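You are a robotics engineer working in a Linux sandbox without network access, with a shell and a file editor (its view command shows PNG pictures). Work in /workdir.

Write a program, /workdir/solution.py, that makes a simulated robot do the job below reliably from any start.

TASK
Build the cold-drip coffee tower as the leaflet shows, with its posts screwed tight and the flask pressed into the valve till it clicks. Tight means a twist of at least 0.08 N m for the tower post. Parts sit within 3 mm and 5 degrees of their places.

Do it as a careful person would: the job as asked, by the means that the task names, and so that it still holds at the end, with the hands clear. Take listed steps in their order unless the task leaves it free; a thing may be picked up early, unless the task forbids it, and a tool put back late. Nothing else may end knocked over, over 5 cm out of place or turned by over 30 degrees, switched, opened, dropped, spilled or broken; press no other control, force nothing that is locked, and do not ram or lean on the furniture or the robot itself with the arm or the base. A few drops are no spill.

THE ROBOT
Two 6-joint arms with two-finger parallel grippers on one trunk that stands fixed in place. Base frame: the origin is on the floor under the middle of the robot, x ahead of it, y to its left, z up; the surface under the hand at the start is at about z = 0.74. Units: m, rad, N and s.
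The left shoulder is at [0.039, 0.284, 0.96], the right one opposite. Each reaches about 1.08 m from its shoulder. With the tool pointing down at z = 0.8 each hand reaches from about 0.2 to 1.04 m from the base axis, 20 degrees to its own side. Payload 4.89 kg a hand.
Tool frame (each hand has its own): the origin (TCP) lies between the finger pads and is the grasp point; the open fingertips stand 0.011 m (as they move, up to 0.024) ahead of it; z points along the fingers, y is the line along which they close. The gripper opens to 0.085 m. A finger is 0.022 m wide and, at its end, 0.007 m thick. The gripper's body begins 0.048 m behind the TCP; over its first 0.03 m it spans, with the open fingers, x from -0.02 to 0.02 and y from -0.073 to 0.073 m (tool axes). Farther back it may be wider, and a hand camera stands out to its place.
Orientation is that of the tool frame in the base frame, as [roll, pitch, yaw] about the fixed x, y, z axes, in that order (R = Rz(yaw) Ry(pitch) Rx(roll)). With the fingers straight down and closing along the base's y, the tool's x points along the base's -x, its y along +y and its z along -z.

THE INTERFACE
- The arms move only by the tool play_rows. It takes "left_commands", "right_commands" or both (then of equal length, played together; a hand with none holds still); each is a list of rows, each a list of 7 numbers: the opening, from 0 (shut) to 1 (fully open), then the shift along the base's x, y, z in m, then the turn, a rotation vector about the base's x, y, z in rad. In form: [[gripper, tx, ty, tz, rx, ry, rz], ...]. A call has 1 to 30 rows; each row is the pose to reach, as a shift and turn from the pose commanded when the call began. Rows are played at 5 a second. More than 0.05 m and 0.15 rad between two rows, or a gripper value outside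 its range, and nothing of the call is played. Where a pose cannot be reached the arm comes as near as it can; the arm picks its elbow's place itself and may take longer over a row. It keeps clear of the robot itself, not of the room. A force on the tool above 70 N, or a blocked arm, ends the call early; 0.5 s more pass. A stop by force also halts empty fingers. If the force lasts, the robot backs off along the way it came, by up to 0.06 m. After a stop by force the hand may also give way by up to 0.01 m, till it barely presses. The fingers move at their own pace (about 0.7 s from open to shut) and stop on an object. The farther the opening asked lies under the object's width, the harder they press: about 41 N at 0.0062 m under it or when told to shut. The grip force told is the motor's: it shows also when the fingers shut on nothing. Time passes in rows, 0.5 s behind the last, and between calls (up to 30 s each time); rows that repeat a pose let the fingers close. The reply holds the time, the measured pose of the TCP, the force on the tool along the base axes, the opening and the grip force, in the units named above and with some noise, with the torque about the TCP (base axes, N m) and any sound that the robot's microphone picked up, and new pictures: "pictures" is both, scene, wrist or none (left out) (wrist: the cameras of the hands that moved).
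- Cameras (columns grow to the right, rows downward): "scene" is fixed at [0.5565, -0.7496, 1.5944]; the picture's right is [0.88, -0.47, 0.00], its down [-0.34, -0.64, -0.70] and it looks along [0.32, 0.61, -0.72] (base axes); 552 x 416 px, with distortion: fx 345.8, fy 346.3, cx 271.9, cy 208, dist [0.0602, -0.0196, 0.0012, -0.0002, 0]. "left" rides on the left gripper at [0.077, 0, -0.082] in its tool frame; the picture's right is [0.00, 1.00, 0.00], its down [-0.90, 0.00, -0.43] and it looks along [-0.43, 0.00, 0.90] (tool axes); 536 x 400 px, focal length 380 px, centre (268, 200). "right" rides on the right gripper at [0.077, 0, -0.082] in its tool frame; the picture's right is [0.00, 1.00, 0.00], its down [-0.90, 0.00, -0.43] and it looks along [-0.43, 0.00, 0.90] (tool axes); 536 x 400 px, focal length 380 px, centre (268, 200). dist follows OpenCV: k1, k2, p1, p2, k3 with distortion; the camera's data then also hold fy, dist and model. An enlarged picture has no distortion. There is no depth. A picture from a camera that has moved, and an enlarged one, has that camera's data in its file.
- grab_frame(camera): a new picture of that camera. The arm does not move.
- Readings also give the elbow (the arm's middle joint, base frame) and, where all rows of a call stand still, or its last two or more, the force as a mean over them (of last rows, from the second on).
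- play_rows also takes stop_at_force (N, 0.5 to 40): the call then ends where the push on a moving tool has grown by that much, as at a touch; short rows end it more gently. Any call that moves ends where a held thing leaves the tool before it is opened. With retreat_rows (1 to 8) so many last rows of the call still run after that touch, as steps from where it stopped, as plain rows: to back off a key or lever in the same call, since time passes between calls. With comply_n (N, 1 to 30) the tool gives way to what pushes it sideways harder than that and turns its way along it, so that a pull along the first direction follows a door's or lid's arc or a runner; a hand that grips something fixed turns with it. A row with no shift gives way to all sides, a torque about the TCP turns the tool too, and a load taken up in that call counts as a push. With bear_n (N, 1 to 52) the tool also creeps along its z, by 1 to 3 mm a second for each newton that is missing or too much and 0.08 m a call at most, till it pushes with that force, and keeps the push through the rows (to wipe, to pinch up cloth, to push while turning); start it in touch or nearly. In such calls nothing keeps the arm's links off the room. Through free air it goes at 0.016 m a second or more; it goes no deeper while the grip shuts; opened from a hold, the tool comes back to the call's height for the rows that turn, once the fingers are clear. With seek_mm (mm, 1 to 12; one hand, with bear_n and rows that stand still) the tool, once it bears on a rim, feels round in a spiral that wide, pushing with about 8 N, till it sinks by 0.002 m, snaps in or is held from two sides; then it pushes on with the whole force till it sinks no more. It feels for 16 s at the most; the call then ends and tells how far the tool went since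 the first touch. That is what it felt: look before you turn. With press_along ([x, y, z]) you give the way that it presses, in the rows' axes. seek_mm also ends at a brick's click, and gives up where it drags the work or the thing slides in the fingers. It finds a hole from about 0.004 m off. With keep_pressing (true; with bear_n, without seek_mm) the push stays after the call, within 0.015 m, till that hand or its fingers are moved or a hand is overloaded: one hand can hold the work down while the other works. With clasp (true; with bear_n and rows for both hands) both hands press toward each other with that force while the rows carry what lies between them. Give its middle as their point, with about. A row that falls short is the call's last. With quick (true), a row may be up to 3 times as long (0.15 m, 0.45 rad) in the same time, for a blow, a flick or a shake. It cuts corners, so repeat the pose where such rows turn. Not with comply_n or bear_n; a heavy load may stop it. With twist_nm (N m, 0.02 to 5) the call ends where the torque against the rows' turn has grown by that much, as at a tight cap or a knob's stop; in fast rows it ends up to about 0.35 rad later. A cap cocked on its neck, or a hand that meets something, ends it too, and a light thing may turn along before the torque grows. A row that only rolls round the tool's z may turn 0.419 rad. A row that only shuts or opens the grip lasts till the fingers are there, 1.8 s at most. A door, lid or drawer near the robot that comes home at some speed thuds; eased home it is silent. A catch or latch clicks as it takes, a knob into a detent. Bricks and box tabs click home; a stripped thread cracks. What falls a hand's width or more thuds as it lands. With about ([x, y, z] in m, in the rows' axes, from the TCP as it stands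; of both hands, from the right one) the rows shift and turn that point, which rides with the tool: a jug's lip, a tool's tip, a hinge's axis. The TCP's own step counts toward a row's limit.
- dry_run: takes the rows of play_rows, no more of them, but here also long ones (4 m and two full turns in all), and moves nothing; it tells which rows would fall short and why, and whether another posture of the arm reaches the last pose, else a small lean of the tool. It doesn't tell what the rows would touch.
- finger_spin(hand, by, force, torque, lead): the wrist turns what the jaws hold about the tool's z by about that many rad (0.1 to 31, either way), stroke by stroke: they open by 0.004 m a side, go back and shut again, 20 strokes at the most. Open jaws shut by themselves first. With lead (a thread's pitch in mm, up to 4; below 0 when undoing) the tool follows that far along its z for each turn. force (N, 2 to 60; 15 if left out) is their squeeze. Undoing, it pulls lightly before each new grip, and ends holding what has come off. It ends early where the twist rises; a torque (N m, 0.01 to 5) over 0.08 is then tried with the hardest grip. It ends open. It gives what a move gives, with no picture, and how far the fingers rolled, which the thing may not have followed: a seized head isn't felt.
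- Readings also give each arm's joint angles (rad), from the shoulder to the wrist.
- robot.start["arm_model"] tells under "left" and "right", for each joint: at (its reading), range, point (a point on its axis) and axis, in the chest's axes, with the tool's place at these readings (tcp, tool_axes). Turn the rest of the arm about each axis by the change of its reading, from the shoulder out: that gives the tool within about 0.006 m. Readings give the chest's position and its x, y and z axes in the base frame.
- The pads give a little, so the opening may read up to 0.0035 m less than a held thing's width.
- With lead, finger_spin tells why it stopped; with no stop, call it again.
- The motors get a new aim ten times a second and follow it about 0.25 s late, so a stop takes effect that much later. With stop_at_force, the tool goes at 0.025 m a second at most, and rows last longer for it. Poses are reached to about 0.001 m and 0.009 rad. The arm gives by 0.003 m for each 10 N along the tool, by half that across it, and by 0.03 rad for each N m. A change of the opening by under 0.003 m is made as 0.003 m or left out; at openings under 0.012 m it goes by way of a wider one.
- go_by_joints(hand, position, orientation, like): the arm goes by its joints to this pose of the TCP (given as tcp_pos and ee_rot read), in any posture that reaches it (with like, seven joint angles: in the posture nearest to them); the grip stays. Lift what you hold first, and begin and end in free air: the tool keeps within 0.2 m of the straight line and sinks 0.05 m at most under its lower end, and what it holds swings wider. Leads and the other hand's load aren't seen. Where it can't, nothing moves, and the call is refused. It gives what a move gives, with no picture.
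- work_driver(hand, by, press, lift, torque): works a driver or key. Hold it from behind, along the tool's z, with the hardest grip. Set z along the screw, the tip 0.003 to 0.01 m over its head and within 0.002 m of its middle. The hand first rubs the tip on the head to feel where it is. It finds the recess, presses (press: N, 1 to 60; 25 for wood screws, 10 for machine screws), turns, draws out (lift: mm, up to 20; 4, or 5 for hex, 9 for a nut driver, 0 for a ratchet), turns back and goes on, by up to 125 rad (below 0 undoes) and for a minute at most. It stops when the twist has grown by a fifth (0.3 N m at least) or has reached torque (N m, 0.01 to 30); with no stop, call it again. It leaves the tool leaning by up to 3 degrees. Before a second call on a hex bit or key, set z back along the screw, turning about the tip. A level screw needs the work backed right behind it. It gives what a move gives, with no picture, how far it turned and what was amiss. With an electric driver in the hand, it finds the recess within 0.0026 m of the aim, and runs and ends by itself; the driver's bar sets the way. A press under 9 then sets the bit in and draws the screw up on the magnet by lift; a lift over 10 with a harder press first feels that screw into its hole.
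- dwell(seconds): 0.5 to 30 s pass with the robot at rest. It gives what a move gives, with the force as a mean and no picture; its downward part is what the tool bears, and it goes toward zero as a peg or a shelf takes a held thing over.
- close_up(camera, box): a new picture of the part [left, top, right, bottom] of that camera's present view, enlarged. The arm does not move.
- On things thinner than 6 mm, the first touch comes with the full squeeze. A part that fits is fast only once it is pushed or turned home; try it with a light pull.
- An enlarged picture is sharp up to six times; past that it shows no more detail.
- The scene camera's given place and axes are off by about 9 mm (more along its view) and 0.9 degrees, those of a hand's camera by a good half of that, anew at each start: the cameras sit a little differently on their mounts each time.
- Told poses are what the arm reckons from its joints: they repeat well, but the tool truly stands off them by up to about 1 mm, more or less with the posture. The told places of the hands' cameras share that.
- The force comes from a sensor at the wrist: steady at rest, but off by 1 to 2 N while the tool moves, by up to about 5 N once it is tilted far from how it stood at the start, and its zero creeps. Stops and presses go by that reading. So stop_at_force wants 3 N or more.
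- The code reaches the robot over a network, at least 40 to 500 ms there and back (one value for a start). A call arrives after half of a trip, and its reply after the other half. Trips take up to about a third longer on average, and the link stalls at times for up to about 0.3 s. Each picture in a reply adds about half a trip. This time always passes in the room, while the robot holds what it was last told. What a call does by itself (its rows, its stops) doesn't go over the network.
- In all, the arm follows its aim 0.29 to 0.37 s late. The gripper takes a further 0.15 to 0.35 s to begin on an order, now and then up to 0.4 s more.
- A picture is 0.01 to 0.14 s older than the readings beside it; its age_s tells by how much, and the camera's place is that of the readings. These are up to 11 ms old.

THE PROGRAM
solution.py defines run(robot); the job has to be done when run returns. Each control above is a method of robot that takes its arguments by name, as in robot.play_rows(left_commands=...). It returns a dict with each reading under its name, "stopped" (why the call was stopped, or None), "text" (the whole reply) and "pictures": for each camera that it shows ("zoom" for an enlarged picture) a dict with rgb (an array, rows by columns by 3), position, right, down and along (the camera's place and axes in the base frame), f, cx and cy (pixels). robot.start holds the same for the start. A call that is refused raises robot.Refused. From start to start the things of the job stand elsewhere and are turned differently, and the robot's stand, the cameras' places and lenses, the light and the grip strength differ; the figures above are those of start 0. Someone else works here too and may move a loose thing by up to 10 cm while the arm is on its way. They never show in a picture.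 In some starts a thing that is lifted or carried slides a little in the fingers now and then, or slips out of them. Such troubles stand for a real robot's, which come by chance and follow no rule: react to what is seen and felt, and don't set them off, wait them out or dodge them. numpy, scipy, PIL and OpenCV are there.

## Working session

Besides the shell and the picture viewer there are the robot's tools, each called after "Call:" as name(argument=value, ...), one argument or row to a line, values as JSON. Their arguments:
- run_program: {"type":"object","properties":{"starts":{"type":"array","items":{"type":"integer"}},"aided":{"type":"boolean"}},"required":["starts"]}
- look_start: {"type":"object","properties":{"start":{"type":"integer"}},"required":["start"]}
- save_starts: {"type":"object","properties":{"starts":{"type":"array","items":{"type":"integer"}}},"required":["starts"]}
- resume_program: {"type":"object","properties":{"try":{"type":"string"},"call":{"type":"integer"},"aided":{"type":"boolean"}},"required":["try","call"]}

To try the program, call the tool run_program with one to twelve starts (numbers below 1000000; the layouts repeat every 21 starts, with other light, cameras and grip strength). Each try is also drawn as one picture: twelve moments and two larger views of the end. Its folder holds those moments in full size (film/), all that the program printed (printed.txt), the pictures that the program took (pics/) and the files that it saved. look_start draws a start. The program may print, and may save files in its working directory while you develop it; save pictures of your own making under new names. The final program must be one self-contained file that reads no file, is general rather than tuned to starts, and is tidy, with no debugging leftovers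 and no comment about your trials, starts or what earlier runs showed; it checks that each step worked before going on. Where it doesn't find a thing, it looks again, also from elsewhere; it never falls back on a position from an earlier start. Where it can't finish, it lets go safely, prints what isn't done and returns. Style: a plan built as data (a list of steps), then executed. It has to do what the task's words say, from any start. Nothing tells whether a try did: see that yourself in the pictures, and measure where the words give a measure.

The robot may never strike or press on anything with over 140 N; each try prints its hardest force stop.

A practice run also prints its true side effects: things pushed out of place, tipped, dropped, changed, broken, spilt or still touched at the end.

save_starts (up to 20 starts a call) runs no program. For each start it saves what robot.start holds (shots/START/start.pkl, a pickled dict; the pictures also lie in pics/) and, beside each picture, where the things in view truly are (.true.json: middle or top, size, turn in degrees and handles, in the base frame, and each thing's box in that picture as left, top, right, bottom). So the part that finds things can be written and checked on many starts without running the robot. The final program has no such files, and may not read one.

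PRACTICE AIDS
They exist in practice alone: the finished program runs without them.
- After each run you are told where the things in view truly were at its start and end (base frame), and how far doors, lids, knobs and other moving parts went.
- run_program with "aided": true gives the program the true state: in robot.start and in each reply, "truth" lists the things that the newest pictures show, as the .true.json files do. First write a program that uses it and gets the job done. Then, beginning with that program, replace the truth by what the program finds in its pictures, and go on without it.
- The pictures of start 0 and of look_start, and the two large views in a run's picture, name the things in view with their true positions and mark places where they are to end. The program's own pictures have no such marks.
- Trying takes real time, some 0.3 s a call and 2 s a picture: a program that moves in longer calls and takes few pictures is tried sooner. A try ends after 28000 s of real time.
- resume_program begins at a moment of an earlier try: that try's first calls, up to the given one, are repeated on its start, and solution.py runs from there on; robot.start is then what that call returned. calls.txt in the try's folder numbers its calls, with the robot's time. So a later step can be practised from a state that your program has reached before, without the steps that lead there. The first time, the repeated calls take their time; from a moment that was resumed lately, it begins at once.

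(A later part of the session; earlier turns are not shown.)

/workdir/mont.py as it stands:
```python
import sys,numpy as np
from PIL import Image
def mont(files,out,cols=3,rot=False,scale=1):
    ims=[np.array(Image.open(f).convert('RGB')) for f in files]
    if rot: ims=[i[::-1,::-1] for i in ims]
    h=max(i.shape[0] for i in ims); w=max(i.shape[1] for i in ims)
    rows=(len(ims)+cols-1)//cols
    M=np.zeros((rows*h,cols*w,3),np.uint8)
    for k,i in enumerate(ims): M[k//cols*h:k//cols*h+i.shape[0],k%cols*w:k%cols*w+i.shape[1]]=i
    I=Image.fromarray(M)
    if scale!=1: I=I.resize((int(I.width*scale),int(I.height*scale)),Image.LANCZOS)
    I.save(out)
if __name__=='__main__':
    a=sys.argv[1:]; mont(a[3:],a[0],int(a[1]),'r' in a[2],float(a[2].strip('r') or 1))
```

```bash
cd /workdir; ls -ld --time-style=full-iso runs/* | tail -2; d=$(ls -d runs/*start0 | tail -1); cat $d/printed.txt | cut -c1-230 | head -36
```

```text
drwxr-xr-x 4 agent agent 4096 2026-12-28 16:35:10.997488531 +0000 runs/012_start0
drwxr-xr-x 4 agent agent 4096 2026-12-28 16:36:46.313484250 +0000 runs/012_start21
[([0.893, 0.385, 0.894], -110.0, 0), ([0.874, 0.334, 0.894], -110.0, 0), ([0.855, 0.282, 0.894], -110.0, 0)] [([0.758, 0.097, 0.752], -92.0, 0)]
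at         t=6.8 p=[0.8513, 0.2833, 1.0401] rot=[-3.142, 0.415, 2.787] F=[-0.8, -0.1, 0.0] T=[-0.01, -0.11, 0.05] w=0.0244 g=0.1 
grip       t=9.4 p=[0.8512, 0.2836, 1.0406] rot=[3.141, 0.424, 2.789] F=[-1.8, -0.2, 1.3] T=[-0.01, -0.28, 0.06] w=0.008 g=40.9 
lift       t=12.0 p=[0.8511, 0.2834, 1.0951] rot=[-3.14, 0.424, 2.789] F=[-1.3, -0.3, -2.3] T=[0.01, -0.23, 0.04] w=0.008 g=40.6 
[([0.893, 0.385, 0.894], -110.0, 0), ([0.874, 0.334, 0.894], -110.0, 0), ([0.832, 0.095, 0.916], -110.0, 0)] [([0.758, 0.097, 0.752], -92.0, 0)]
touch      t=21.1 p=[0.8277, 0.0961, 1.0546] rot=[3.14, 0.421, 2.787] F=[-2.9, -0.2, -0.7] T=[0.08, -0.16, 0.07] w=0.008 g=40.6 ['stopped in row 6 (left hand): the force on the tool changed by as much as was asked; the c']
open       t=24.0 p=[0.8283, 0.0958, 1.0548] rot=[3.14, 0.421, 2.787] F=[-0.7, -0.9, -0.3] T=[0.1, -0.12, 0.08] w=0.0199 g=0.1 
[([0.893, 0.385, 0.894], -110.0, 0), ([0.874, 0.334, 0.894], -110.0, 0), ([0.833, 0.094, 0.908], -110.0, 0)] [([0.759, 0.098, 0.752], -93.0, 0)]
[([0.893, 0.385, 0.894], -110.0, 0), ([0.874, 0.334, 0.894], -110.0, 0), ([0.833, 0.094, 0.908], -110.0, 0)] [([0.759, 0.098, 0.752], -93.0, 0)]
shut       t=37.2 p=[0.8323, 0.0946, 1.0342] rot=[-3.14, -0.002, -0.737] F=[0.6, 0.1, 0.4] T=[0.02, 0.04, 0.01] w=0.0128 g=24.9 
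twist      t=39.1 p=[0.8332, 0.0943, 1.0337] rot=[-3.14, -0.002, -3.138] F=[0.9, 0.3, 0.0] T=[-0.12, 0.1, 0.03] w=0.0128 g=25.8 
twist      t=41.0 p=[0.8328, 0.0938, 1.0333] rot=[-3.138, -0.002, 0.747] F=[-0.7, 0.2, -0.1] T=[-0.04, 0.07, 0.01] w=0.0128 g=25.1 
shut       t=49.0 p=[0.8329, 0.0941, 1.0327] rot=[3.14, 0.002, -0.738] F=[0.2, 0.1, 0.0] T=[-0.02, -0.03, 0.0] w=0.0128 g=40.5 
twist      t=50.9 p=[0.8328, 0.0941, 1.0322] rot=[3.138, 0.0, -3.138] F=[0.9, 0.5, 0.1] T=[-0.07, 0.14, 0.02] w=0.0128 g=40.6 
twist      t=52.8 p=[0.8329, 0.0942, 1.0319] rot=[-3.142, 0.0, 0.749] F=[0.4, 0.1, -0.3] T=[0.0, 0.04, 0.01] w=0.0128 g=40.8 
shut       t=60.7 p=[0.8328, 0.0941, 1.0318] rot=[3.142, 0.0, -0.738] F=[0.4, 0.4, 0.5] T=[-0.06, 0.05, 0.01] w=0.0128 g=25.8 
twist      t=62.7 p=[0.8329, 0.0941, 1.0314] rot=[3.14, 0.0, -3.138] F=[0.5, 0.7, 0.1] T=[-0.11, 0.06, 0.03] w=0.0128 g=25.3 
twist      t=64.6 p=[0.8328, 0.094, 1.0309] rot=[-3.14, -0.002, 0.744] F=[0.2, 1.0, -0.5] T=[-0.16, 0.06, 0.02] w=0.0128 g=26.2 
shut       t=72.4 p=[0.8329, 0.094, 1.0313] rot=[-3.14, -0.005, -0.736] F=[0.4, 0.5, -0.5] T=[-0.08, 0.07, 0.02] w=0.0128 g=40.9 
twist      t=74.3 p=[0.8327, 0.0941, 1.0308] rot=[-3.141, -0.004, -3.14] F=[0.5, 0.6, -0.1] T=[-0.06, 0.08, 0.03] w=0.0128 g=40.2 
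twist      t=76.2 p=[0.8328, 0.0942, 1.0304] rot=[-3.14, -0.003, 1.065] F=[0.5, 0.7, -0.7] T=[-0.12, 0.06, -0.13] w=0.0128 g=40.0 ['stopped in row 6 (left hand): the torque grew by the amount asked; the commanded pose is n']
[([0.893, 0.385, 0.894], -110.0, 0), ([0.874, 0.334, 0.894], -110.0, 0), ([0.833, 0.094, 0.905], -106.0, 0)] [([0.759, 0.098, 0.752], -93.0, 0)]
spin       t=88.3 p=[0.8329, 0.0942, 1.0304] rot=[-3.14, -0.003, 0.97] F=[0.8, 0.4, -0.1] T=[-0.07, 0.13, 0.01] w=0.0199 g=0.1 ['fingers rolled: 0.0', 'strokes: 2', 'stopped: the twist at the wrist rose to the torque asked for']
[([0.893, 0.385, 0.894], -110.0, 0), ([0.874, 0.334, 0.894], -110.0, 0), ([0.833, 0.094, 0.905], -112.0, 0)] [([0.759, 0.098, 0.752], -93.0, 0)]
at         t=101.8 p=[0.8704, 0.3356, 1.0405] rot=[3.138, 0.422, 2.789] F=[-0.9, -0.1, -0.3] T=[0.0, -0.17, 0.01] w=0.0239 g=0.1 
grip       t=104.5 p=[0.8701, 0.3354, 1.0409] rot=[3.138, 0.424, 2.789] F=[-1.0, -0.6, 2.1] T=[0.02, -0.19, 0.04] w=0.008 g=41.0 
lift       t=107.0 p=[0.8702, 0.3353, 1.0947] rot=[3.138, 0.422, 2.789] F=[-1.5, -0.8, -2.2] T=[0.06, -0.23, 0.08] w=0.008 g=40.8 
[([0.893, 0.385, 0.894], -110.0, 0), ([0.746, -0.05, 0.765], -152.0, 98), ([0.833, 0.094, 0.905], -112.0, 0)] [([0.759, 0.098, 0.752], -93.0, 0)]
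touch      t=116.3 p=[0.7149, 0.037, 1.0418] rot=[3.138, 0.424, 2.789] F=[-0.8, -0.6, -0.4] T=[0.04, -0.12, 0.06] w=0.0 g=32.2 
open       t=119.4 p=[0.7149, 0.037, 1.0418] rot=[3.138, 0.423, 2.789] F=[-1.1, -0.8, -0.4] T=[0.05, -0.16, 0.07] w=0.0199 g=0.1 
[([0.893, 0.385, 0.894], -110.0, 0), ([0.746, -0.05, 0.765], -152.0, 98), ([0.833, 0.094, 0.905], -112.0, 0)] [([0.759, 0.098, 0.752], -93.0, 0)]
[([0.893, 0.385, 0.894], -110.0, 0), ([0.746, -0.05, 0.765], -152.0, 98), ([0.833, 0.094, 0.905], -112.0, 0)] [([0.759, 0.098, 0.752], -93.0, 0)]
shut       t=132.5 p=[0.7188, 0.0358, 1.034] rot=[3.14, -0.003, -0.74] F=[0.9, 0.8, -0.1] T=[-0.11, 0.12, 0.01] w=0.0061 g=0.0 
twist      t=134.4 p=[0.7186, 0.0355, 1.0335] rot=[-3.14, 0.0, -3.14] F=[0.8, 0.5, 0.0] T=[-0.09, 0.11, 0.0] w=0.0061 g=0.0 
twist      t=136.3 p=[0.7187, 0.0354, 1.0333] rot=[3.14, 0.002, 0.739] F=[0.3, 0.5, -0.1] T=[-0.07, 0.05, -0.01] w=0.0061 g=0.1 
shut       t=144.1 p=[0.7186, 0.0357, 1.0328] rot=[-3.141, 0.0, -0.741] F=[0.3, 0.9, -0.6] T=[-0.14, 0.05, -0.02] w=0.0061 g=0.0 
```

```bash
cd /workdir; grep -n 'SHORT\|at \|grip\|lift\|touch\|turned\|open \|spin' runs/012_start21/printed.txt | cut -c1-200 | head -24; grep -n '^\[(' runs/012_start21/printed.txt | cut -c1-200 | sed -n '2,12p'; sed -n '44,60p' runs/012_start0/calls.txt | tr '\n' ';'; ls runs/012_start0/film; d=runs/012_start0; python3 mont.py v/a.png 3 1 $d/held1.png $d/film/04* $d/film/05*
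```

```text
2:at         t=8.2 p=[0.8508, 0.2833, 1.0402] rot=[3.138, 0.419, 2.793] F=[0.1, 0.0, 1.5] T=[0.08, 0.04, -0.04] w=0.0243 g=0.1 
3:grip       t=11.0 p=[0.8509, 0.2832, 1.0412] rot=[3.138, 0.419, 2.793] F=[0.3, -0.4, 3.7] T=[0.11, 0.05, -0.03] w=0.008 g=45.1 
4:lift       t=13.7 p=[0.8511, 0.2834, 1.0951] rot=[3.138, 0.419, 2.793] F=[0.2, 0.4, -1.4] T=[0.0, 0.0, -0.1] w=0.008 g=44.7 
6:touch      t=21.4 p=[0.8282, 0.0949, 1.055] rot=[3.14, 0.421, 2.792] F=[-0.2, -0.3, 1.0] T=[0.1, -0.02, -0.01] w=0.008 g=45.0 ['stopped in row 6 (left hand): the force on the tool changed by as much
7:turned     t=23.8 p=[0.8288, 0.0927, 1.0558] rot=[3.136, 0.421, 2.19] F=[3.4, 0.9, -0.7] T=[-0.03, -0.18, -0.05] w=0.008 g=44.3 
8:open       t=26.8 p=[0.8281, 0.0926, 1.0553] rot=[-3.14, 0.421, 2.192] F=[0.0, 0.9, -0.3] T=[-0.1, -0.06, -0.07] w=0.0201 g=0.0 
11:SHORT ['left hand out of reach, approached as far as the arm can'] row 18 (row 18: joint 3 at its end (1 is at the shoulder); short by 0.002 m and 0.122 rad)
13:twist      t=40.9 p=[0.8325, 0.093, 1.0344] rot=[3.023, 0.066, -0.117] F=[2.8, 0.2, 2.2] T=[0.47, -0.11, 0.04] w=0.0144 g=35.0 ['left hand out of reach, approached as far as the arm can: row 1 (row
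14:twist      t=42.0 p=[0.8325, 0.0927, 1.0344] rot=[3.023, 0.063, -0.119] F=[2.9, -0.2, 2.7] T=[0.57, -0.04, 0.01] w=0.0144 g=35.0 ['left hand out of reach, approached as far as the arm can: row 1 (r
15:SHORT ['left hand out of reach, approached as far as the arm can'] row 5 (row 5: joint 3 at its end (1 is at the shoulder); short by 0.002 m and 0.332 rad)
18:twist      t=55.2 p=[0.8314, 0.0897, 1.0435] rot=[3.021, 0.054, -0.121] F=[9.2, -5.3, 20.4] T=[0.28, -0.09, 0.09] w=0.0133 g=31.1 ['left hand out of reach, approached as far as the arm can: row 5 (
19:SHORT ['left hand out of reach, approached as far as the arm can'] row 5 (row 5: joint 3 at its end (1 is at the shoulder); short by 0.002 m and 0.192 rad)
22:twist      t=68.5 p=[0.829, 0.092, 1.0303] rot=[3.017, 0.071, -0.129] F=[-0.3, 1.1, -0.2] T=[-0.17, -0.04, 0.02] w=0.0065 g=0.0 ['left hand out of reach, approached as far as the arm can: row 5 (ro
23:SHORT ['left hand out of reach, approached as far as the arm can'] row 6 (row 6: joint 3 at its end (1 is at the shoulder); short by 0.002 m and 0.401 rad)
26:twist      t=81.4 p=[0.8272, 0.0916, 1.029] rot=[3.028, 0.065, -0.126] F=[-0.8, 0.8, -0.2] T=[-0.13, -0.1, 0.01] w=0.0068 g=0.1 ['left hand out of reach, approached as far as the arm can: row 6 (ro
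27:SHORT ['left hand out of reach, approached as far as the arm can'] row 6 (row 6: joint 3 at its end (1 is at the shoulder); short by 0.002 m and 0.07 rad)
30:twist      t=93.8 p=[0.8249, 0.0926, 1.0271] rot=[3.038, 0.064, -0.127] F=[-0.8, 0.6, -0.2] T=[-0.11, -0.1, 0.0] w=0.0053 g=0.1 ['left hand out of reach, approached as far as the arm can: row 6 (ro
35:spin       t=115.5 p=[0.8246, 0.092, 1.0264] rot=[3.04, 0.068, -1.618] F=[-0.4, 0.2, 0.2] T=[-0.05, -0.04, -0.01] w=0.0 g=32.8 ['fingers rolled: 0.0', 'strokes: 0', 'stopped: the jaws are shut, and
36:SHORT ['left hand out of reach, approached as far as the arm can'] row 1 (row 1: joint 3 at its end (1 is at the shoulder); short by 0.021 m and 0.0 rad)
38:at         t=128.9 p=[0.8703, 0.3348, 1.04] rot=[3.139, 0.417, 2.796] F=[-0.1, 0.5, 1.4] T=[0.01, 0.03, -0.07] w=0.0239 g=0.0 
39:grip       t=131.5 p=[0.8702, 0.3346, 1.0413] rot=[3.139, 0.417, 2.796] F=[-0.7, 0.8, 3.1] T=[-0.04, -0.12, -0.08] w=0.008 g=45.1 
40:lift       t=134.2 p=[0.8706, 0.3347, 1.0945] rot=[3.139, 0.415, 2.796] F=[-0.7, 0.6, -0.4] T=[-0.02, -0.08, -0.09] w=0.008 g=45.3 
42:touch      t=143.3 p=[0.7757, -0.0002, 1.0552] rot=[3.14, 0.424, 2.787] F=[-1.0, 0.5, 2.4] T=[-0.02, 0.0, -0.09] w=0.008 g=44.0 ['stopped in row 7 (left hand): the force on the tool changed by as m
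43:turned     t=145.8 p=[0.7761, -0.0007, 1.055] rot=[3.138, 0.419, 2.194] F=[1.9, 1.7, 0.7] T=[-0.01, 0.04, -0.11] w=0.008 g=44.2 
5:[([0.894, 0.385, 0.894], -110.0, 0), ([0.874, 0.333, 0.894], -110.0, 0), ([0.833, 0.093, 0.916], -110.0, 0)] [([0.758, 0.096, 0.752], -92.0, 0)]
9:[([0.894, 0.385, 0.894], -110.0, 0), ([0.874, 0.333, 0.894], -110.0, 0), ([0.834, 0.087, 0.908], -145.0, 0)] [([0.761, 0.094, 0.752], -96.0, 0)]
10:[([0.894, 0.385, 0.894], -110.0, 0), ([0.874, 0.333, 0.894], -110.0, 0), ([0.834, 0.087, 0.908], -145.0, 0)] [([0.761, 0.094, 0.752], -96.0, 0)]
34:[([0.894, 0.385, 0.894], -110.0, 0), ([0.874, 0.333, 0.894], -110.0, 0), ([0.878, 0.082, 0.907], 9.0, 0)] [([0.805, 0.069, 0.752], -80.0, 0)]
37:[([0.894, 0.385, 0.894], -110.0, 0), ([0.874, 0.333, 0.894], -110.0, 0), ([0.878, 0.082, 0.907], 9.0, 0)] [([0.805, 0.069, 0.752], -80.0, 0)]
41:[([0.894, 0.385, 0.894], -110.0, 0), ([0.781, -0.002, 0.915], -111.0, 0), ([0.878, 0.082, 0.907], 9.0, 0)] [([0.805, 0.069, 0.752], -80.0, 0)]
45:[([0.894, 0.385, 0.894], -110.0, 0), ([0.78, -0.005, 0.908], -145.0, 0), ([0.874, 0.082, 0.907], 11.0, 0)] [([0.802, 0.066, 0.752], -77.0, 0)]
46:[([0.894, 0.385, 0.894], -110.0, 0), ([0.78, -0.005, 0.908], -145.0, 0), ([0.874, 0.082, 0.907], 11.0, 0)] [([0.802, 0.066, 0.752], -77.0, 0)]
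63:[([0.894, 0.385, 0.894], -110.0, 0), ([0.777, -0.004, 0.905], -89.0, 0), ([0.876, 0.078, 0.907], 8.0, 0)] [([0.803, 0.066, 0.752], -80.0, 0)]
65:[([0.894, 0.385, 0.894], -110.0, 0), ([0.776, -0.004, 0.905], -112.0, 0), ([0.875, 0.076, 0.907], 7.0, 0)] [([0.802, 0.065, 0.752], -81.0, 0)]
69:[([0.755, 0.122, 0.908], -110.0, 0), ([0.776, -0.004, 0.905], -112.0, 0), ([0.875, 0.076, 0.907], 7.0, 0)] [([0.802, 0.065, 0.752], -81.0, 0)]
44 92.0 s play_rows;45 92.1 s grab_frame;46 95.2 s go_by_joints;47 96.3 s dwell;48 98.0 s play_rows;49 99.5 s play_rows;50 101.8 s play_rows;51 104.5 s play_rows;52 107.0 s play_rows;53 108.5 s play_rows;54 111.8 s play_rows;55 113.3 s play_rows;56 113.4 s grab_frame;57 116.3 s play_rows;58 119.4 s play_rows;59 119.5 s grab_frame;60 120.7 s play_rows;00_0s.png
01_19s.png
02_33s.png
03_63s.png
04_88s.png
05_112s.png
06_123s.png
07_156s.png
08_194s.png
09_233s.png
10_279s.png
11_307s.png
```

View /workdir/v/a.png

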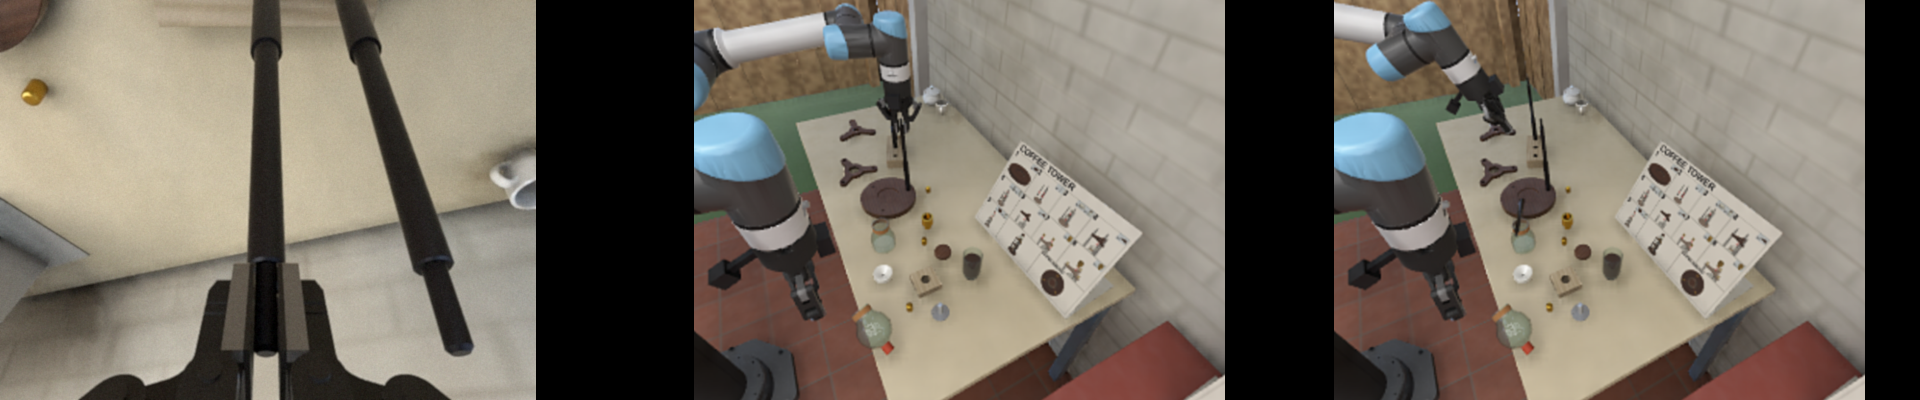

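```bash
cd /workdir
cat > src/a_geometry.py <<'E'
"""Builds the cold-drip coffee tower of the leaflet with two arms and their hand cameras."""
import heapq
from dataclasses import dataclass, field

import cv2
import numpy as np
from scipy.ndimage import gaussian_filter1d, map_coordinates
from scipy.optimize import least_squares
from scipy.spatial.transform import Rotation

# ---------------------------------------------------------------- frames

MM = 0.001
TABLE = 0.74
UP = np.array([0.0, 0.0, 1.0])
FINGERS_DOWN = np.diag([-1.0, 1.0, -1.0])
norm = np.linalg.norm


class Trouble(Exception):
    """A step did not go as planned."""


def turn(vector):
    return Rotation.from_rotvec(vector).as_matrix()


def turn_of(matrix):
    return Rotation.from_matrix(matrix).as_rotvec()


def yawed(angle):
    return turn(np.multiply.outer(angle, UP))


def pitched(angle):
    return turn(np.multiply.outer(angle, [0.0, -1.0, 0.0]))


def level(angle):
    return np.array([np.cos(angle), np.sin(angle), 0.0])


def bearing(vector):
    return np.arctan2(vector[1], vector[0])


def wrapped(angle, period=2 * np.pi):
    return (angle + period / 2) % period - period / 2


def swing(start, end):
    """The smallest rotation that takes one unit vector to another."""
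    axis = np.cross(start, end)
    if norm(axis) < 1e-9:
        return np.eye(3) if start @ end > 0 else turn([np.pi, 0, 0])
    return turn(axis / norm(axis) * np.arctan2(norm(axis), start @ end))


@dataclass
class Pose:
    """A place and an orientation, or a stack of them."""
    p: np.ndarray
    R: np.ndarray = field(default_factory=lambda: np.eye(3))

    def __matmul__(self, other):
        return Pose(self.p + np.einsum('...ij,...j->...i', self.R, other.p), self.R @ other.R)

    def __getitem__(self, index):
        return Pose(self.p[index], self.R[index])

    def inverse(self):
        back = np.swapaxes(self.R, -1, -2)
        return Pose(-np.einsum('...ij,...j->...i', back, self.p), back)

    def shifted(self, by):
        return Pose(self.p + by, self.R)

    def place(self, points):
        return np.asarray(points) @ np.swapaxes(self.R, -1, -2) + (self.p if self.p.ndim == 1 else self.p[:, None])

    @property
    def axis(self):
        return self.R[..., 2]

    @property
    def yaw(self):
        return bearing(self.R[:, 0])

    @property
    def tilt(self):
        return np.arccos(np.clip(self.R[2, 2], -1, 1))


def stacked(poses):
    return Pose(np.array([pose.p for pose in poses]), np.array([pose.R for pose in poses]))


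E
cat > src/b_robot_shape.py <<'E'
# ---------------------------------------------------------------- the robot's shape and reach

SIDES = {'left': 1.0, 'right': -1.0}
SHOULDER = np.array([0.06, -0.42, 0.96])
UPPER_ARM, FOREARM, WRIST_ASIDE, WRIST_LINK, TOOL_LENGTH = 0.425, 0.392, 0.134, 0.100, 0.242
JOINT_LOW = np.array([-2.5, -1.2, 0.30, -0.9, 0.50, -2.88])
JOINT_HIGH = np.array([2.5, 1.8, 2.62, 4.6, 2.64, 2.88])
FULL_OPENING = 0.085
CAMERA = Pose(np.array([0.077, 0.0, -0.082]), np.array([[0, 1, 0], [-0.9028, 0, -0.43], [-0.43, 0, 0.9028]]).T)
LINK_RADII = np.array([0.045] * 4 + [0.041] * 8)


def shoulder(side):
    return SHOULDER * [1, -SIDES[side], 1]


def posture(side, tools):
    """Joint angles (nan where out of reach) and the middles of the spheres that make up the links."""
    mirror = np.array([1.0, -SIDES[side], 1.0])
    R = tools.R * np.outer(mirror, mirror)
    z = R[:, :, 2]
    wrist = tools.p * mirror - TOOL_LENGTH * z - SHOULDER
    with np.errstate(invalid='ignore'):
        pan = np.arctan2(wrist[:, 1], wrist[:, 0]) - np.arcsin(WRIST_ASIDE / np.hypot(wrist[:, 0], wrist[:, 1]))
        ahead = np.stack([np.cos(pan), np.sin(pan), 0 * pan], 1)
        aside = np.cross(UP, ahead)
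        pitch = np.arctan2((z * ahead).sum(1), -z[:, 2])
        link = np.cos(pitch)[:, None] * ahead + np.sin(pitch)[:, None] * UP
        knuckle = wrist - WRIST_LINK * link
        out, high = (knuckle * ahead).sum(1), knuckle[:, 2]
        bend = np.arccos((out ** 2 + high ** 2 - UPPER_ARM ** 2 - FOREARM ** 2) / (2 * UPPER_ARM * FOREARM))
        lean = np.arctan2(out, high) - np.arctan2(FOREARM * np.sin(bend), UPPER_ARM + FOREARM * np.cos(bend))
        joints = np.stack([pan, lean, bend, lean + bend + pitch, np.arccos(np.clip((z * aside).sum(1), -1, 1)),
                           np.arctan2((link * R[:, :, 1]).sum(1), -(link * R[:, :, 0]).sum(1))], 1)
    elbow = UPPER_ARM * (np.sin(lean)[:, None] * ahead + np.cos(lean)[:, None] * UP) + 0.007 * aside
    end = knuckle - 0.127 * aside
    middles = [end + share * (elbow - end) for share in (0.12, 0.26, 0.42, 0.6)]
    middles += [end + offset * aside for offset in (-0.025, 0.02, 0.07)]
    middles += [knuckle + offset * link for offset in (-0.025, 0.015, 0.055)] + [wrist, wrist - 0.025 * z]
    return joints, (np.stack(middles, 1) + SHOULDER) * mirror


def joint_slack(joints):
    return np.nan_to_num(np.minimum(joints - JOINT_LOW, JOINT_HIGH - joints).min(1), nan=-1.0)


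def fingertip(opening):
    """How far the fingertips stand ahead of the tool's origin."""
    return np.sqrt(0.05715 ** 2 - (opening / 2 - 0.0057) ** 2) - 0.0327


def hand_spheres(opening):
    """Rows of x, y, z and radius in the tool's frame."""
    half, tip = opening / 2 / MM, fingertip(opening) / MM
    spheres = [(0, 0, z, 39) for z in (-135, -160, -190, -215)]
    spheres += [(0, y, z, 18) for y, z in ((0, -66), (-24, -88), (24, -88))]
    spheres += [(28 * np.cos(a), 28 * np.sin(a), -114, 10) for a in np.arange(0.4, 6.3, 0.785)]
    spheres += [(-46, y, z, 10) for y in (-10, 10) for z in (-92, -115)]
    spheres += [(80, 0, -103, 20), (55, 0, -116, 8)]
    for sign in (-1, 1):
        spheres += [(x, sign * (half + 3.5), tip - 3.5, 3.8) for x in (-7.5, 7.5)]
        spheres += [(x, sign * (half + 7), tip - back, 7) for x in (-4, 4) for back in (14, 30)]
        spheres += [(x, sign * (half + 10), tip - 46, 9) for x in (-8, 8)]
        low, high = np.array([half + 28, tip - 52]), np.array([58 + half / 7, -68 - half / 2.2])
        for y, z in (low, (low + high) / 2, high):
            spheres += [(x, sign * y, z, 8) for x in (-7, 7)]
    return np.array(spheres, float) * MM


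def depth_outside(points, drums):
    """Distance of points from the nearest of some cylinders (rows of middle, axis, radius and half length)."""
    if not len(drums):
        return np.ones(points.shape[:-1])
    flat = points.reshape(-1, 3)
    middles, axes = drums[:, :3], drums[:, 3:6]
    along = flat @ axes.T - (middles * axes).sum(1)
    squared = (flat ** 2).sum(1)[:, None] - 2 * flat @ middles.T + (middles ** 2).sum(1)
    out = np.sqrt(np.maximum(squared - along ** 2, 0)) - drums[:, 6]
    over = np.abs(along) - drums[:, 7]
    depth = np.where((out > 0) & (over > 0), np.hypot(out, over), np.maximum(out, over))
    return depth.min(1).reshape(points.shape[:-1])


@dataclass
class Space:
    """What an arm has to keep clear of, and the spheres that ride with its tool."""
    side: str
    drums: np.ndarray
    spheres: np.ndarray

    def clearance(self, tools, table=True):
        """The smallest gap at each of the poses; -1 where the arm can't take the pose."""
        joints, links = posture(self.side, tools)
        gaps = np.full(len(joints), -1.0)
        radii = np.r_[self.spheres[:, 3], LINK_RADII]
        usable = np.flatnonzero(joint_slack(joints) > 0)
        for part in np.array_split(usable, len(usable) // 100 + 1):
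            hand = tools[part].place(self.spheres[:, :3])
            points = np.concatenate([hand, links[part]], 1)
            depth = depth_outside(points, self.drums)
            if table:
                depth = np.minimum(depth, points[..., 2] - TABLE)
            own = norm(hand[:, :, None] - links[part, None, :5], axis=-1) - self.spheres[:, 3:] - LINK_RADII[:5]
            gaps[part] = np.minimum((depth - radii).min(1), own.min((1, 2), initial=1.0))
        return gaps


# ---------------------------------------------------------------- routes

ROOMY = 0.025


def straight(start, end, step=0.01):
    count = int(max(norm(end.p - start.p) / step, norm(turn_of(end.R @ start.R.T)) / 0.1)) + 2
    share = np.linspace(0, 1, count)[:, None]
    return Pose(start.p + share * (end.p - start.p), turn(share * turn_of(end.R @ start.R.T)) @ start.R)


def find_route(space, start, goal):
    """A clear chain of tool poses. It turns about the vertical as far as it can, so that a load stays upright."""
    change = goal.R @ start.R.T
    lean = turn_of(swing(change.T @ UP, UP))
    twist = turn_of(change @ turn(lean).T)[2]
    ends = stacked([start, goal])
    joints = posture(space.side, ends)[0]
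    wanted = np.nan_to_num((joints[1, 5] - joints[0, 5]) * SIDES[space.side] * -1
                           + (joints[0, 0] - joints[1, 0]) * SIDES[space.side])
    twist = min(twist + 2 * np.pi * np.arange(-1, 2), key=lambda angle: abs(angle - wanted))
    sweep = 0.08 * (abs(twist) + norm(lean))
    end_gaps = space.clearance(ends)

    def poses(states):
        return Pose(states[:, :3], yawed(states[:, 3] * twist) @ turn(states[:, 3:] * lean) @ start.R)

    def is_clear(states):
        need = np.full(len(states), ROOMY)
        for end, gap in zip(ends.p, end_gaps):
            need = np.minimum(need, max(gap - 0.002, -0.004) + 0.2 * norm(states[:, :3] - end, axis=1))
        return space.clearance(poses(states)) >= need

    def between(a, b):
        count = int(max(norm(b[:3] - a[:3]) / 0.012, abs(b[3] - a[3]) * sweep / 0.008)) + 2
        return np.linspace(a, b, count)

    nodes = np.array([[*start.p, 0], [*goal.p, 1]])
    if is_clear(between(*nodes)[1:]).all():
        return poses(between(*nodes))
    random = np.random.default_rng(0)
    checked = {}
    extra = [[*(end + rise * UP), share] for end in ends.p for rise in (0, 0.04, 0.09, 0.15, 0.22, 0.3)
             for share in (0, 0.5, 1)]
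    for spread in (0.08, 0.2, 0.3):
        cloud = random.uniform([*(ends.p.min(0) - spread), -0.2], [*(ends.p.max(0) + spread), 1.2], (250, 4))
        cloud[:, 3] = cloud[:, 3].clip(0, 1)
        cloud = np.array(extra + list(cloud))
        cloud = cloud[(cloud[:, 0] > 0.42) & (cloud[:, 0] < max(0.95, *ends.p[:, 0]) + 0.001)]
        nodes, extra = np.vstack([nodes, cloud[is_clear(cloud)][:110]]), []
        chain = cheapest_chain(nodes * [1, 1, 1, sweep], checked,
                               lambda i, j: is_clear(between(nodes[i], nodes[j])[1:]).all())
        if chain:
            return poses(np.vstack([nodes[:1]] + [between(nodes[i], nodes[j])[1:] for i, j in zip(chain, chain[1:])]))
    raise Trouble('no clear way for the %s arm' % space.side)


def cheapest_chain(nodes, checked, is_open, budget=500):
    """A* from node 0 to node 1 over all links, which are only checked when they are needed."""
    cost = norm(nodes[:, None] - nodes, axis=-1) + 0.02
    queue, came_from = [(0.0, 0.0, 0, None)], {}
    while queue and budget:
        _, so_far, node, before = heapq.heappop(queue)
        if node in came_from:
            continue
        if before is not None:
            if (before, node) not in checked:
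                checked[before, node] = is_open(before, node)
                budget -= 1
            if not checked[before, node]:
                continue
        came_from[node] = before
        if node == 1:
            chain = [1]
            while chain[0]:
                chain.insert(0, came_from[chain[0]])
            return chain
        for other in range(len(nodes)):
            if other not in came_from:
                total = so_far + cost[node, other]
                heapq.heappush(queue, (total + 1.3 * cost[other, 1] * (other != 1), total, other, node))
    return None


E
cat > t.py <<'E'
exec(open('src/a_geometry.py').read()+open('src/b_robot_shape.py').read())
import time
for side in SIDES:
    T=Pose(np.array([[0.7,0.3*SIDES[side],1.0]]*2),yawed(np.array([0,0.5]))@FINGERS_DOWN); print(side,posture(side,T)[0].round(3))
    T=Pose(np.array([[0.7,0.3*SIDES[side],1.0],[0.7,0.0,1.0]]),yawed(np.array([0,0.]))@FINGERS_DOWN); print(side,posture(side,T)[0].round(3))
drums=np.array([[.72+.074*np.cos(a),.074*np.sin(a),.905,0,0,1,.009,.149] for a in (0,2.09,4.19)]+[[.72,0,.752,0,0,1,.096,.012]])
sp=Space('right',drums,hand_spheres(.047)); print(len(sp.spheres))
print(sp.clearance(Pose(np.array([[.72,0,.864]]*3),yawed(np.array([0,.1,.2]))@FINGERS_DOWN)))
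t=time.time(); r=find_route(sp,Pose(np.array([.7,-.2,.85]),yawed(2.5)@FINGERS_DOWN),Pose(np.array([.72,0,1.08]),yawed(-1.5)@FINGERS_DOWN)); print(time.time()-t,r.p[::6].round(3),posture('right',r)[0][::6,5].round(2))
E
python3 t.py
```

```text
left [[-0.022  0.389  1.469  1.858  1.571 -0.022]
 [-0.022  0.389  1.469  1.858  1.571  0.478]]
left [[-0.022  0.389  1.469  1.858  1.571 -0.022]
 [ 0.405  0.673  1.026  1.7    1.571  0.405]]
right [[-0.022  0.389  1.469  1.858  1.571 -0.022]
 [-0.022  0.389  1.469  1.858  1.571 -0.522]]
right [[-0.022  0.389  1.469  1.858  1.571 -0.022]
 [ 0.405  0.673  1.026  1.7    1.571  0.405]]
49
[0.01073214 0.00694653 0.00150535]Traceback (most recent call last):
  File "/workdir/t.py", line 9, in <module>
    t=time.time(); r=find_route(sp,Pose(np.array([.7,-.2,.85]),yawed(2.5)@FINGERS_DOWN),Pose(np.array([.72,0,1.08]),yawed(-1.5)@FINGERS_DOWN)); print(time.time()-t,r.p[::6].round(3),posture('right',r)[0][::6,5].round(2))
                     ~~~~~~~~~~^^^^^^^^^^^^^^^^^^^^^^^^^^^^^^^^^^^^^^^^^^^^^^^^^^^^^^^^^^^^^^^^^^^^^^^^^^^^^^^^^^^^^^^^^^^^^^^^^^^^^^^^^^^^^^^
  File "<string>", line 260, in find_route
Trouble: no clear way for the right arm
```

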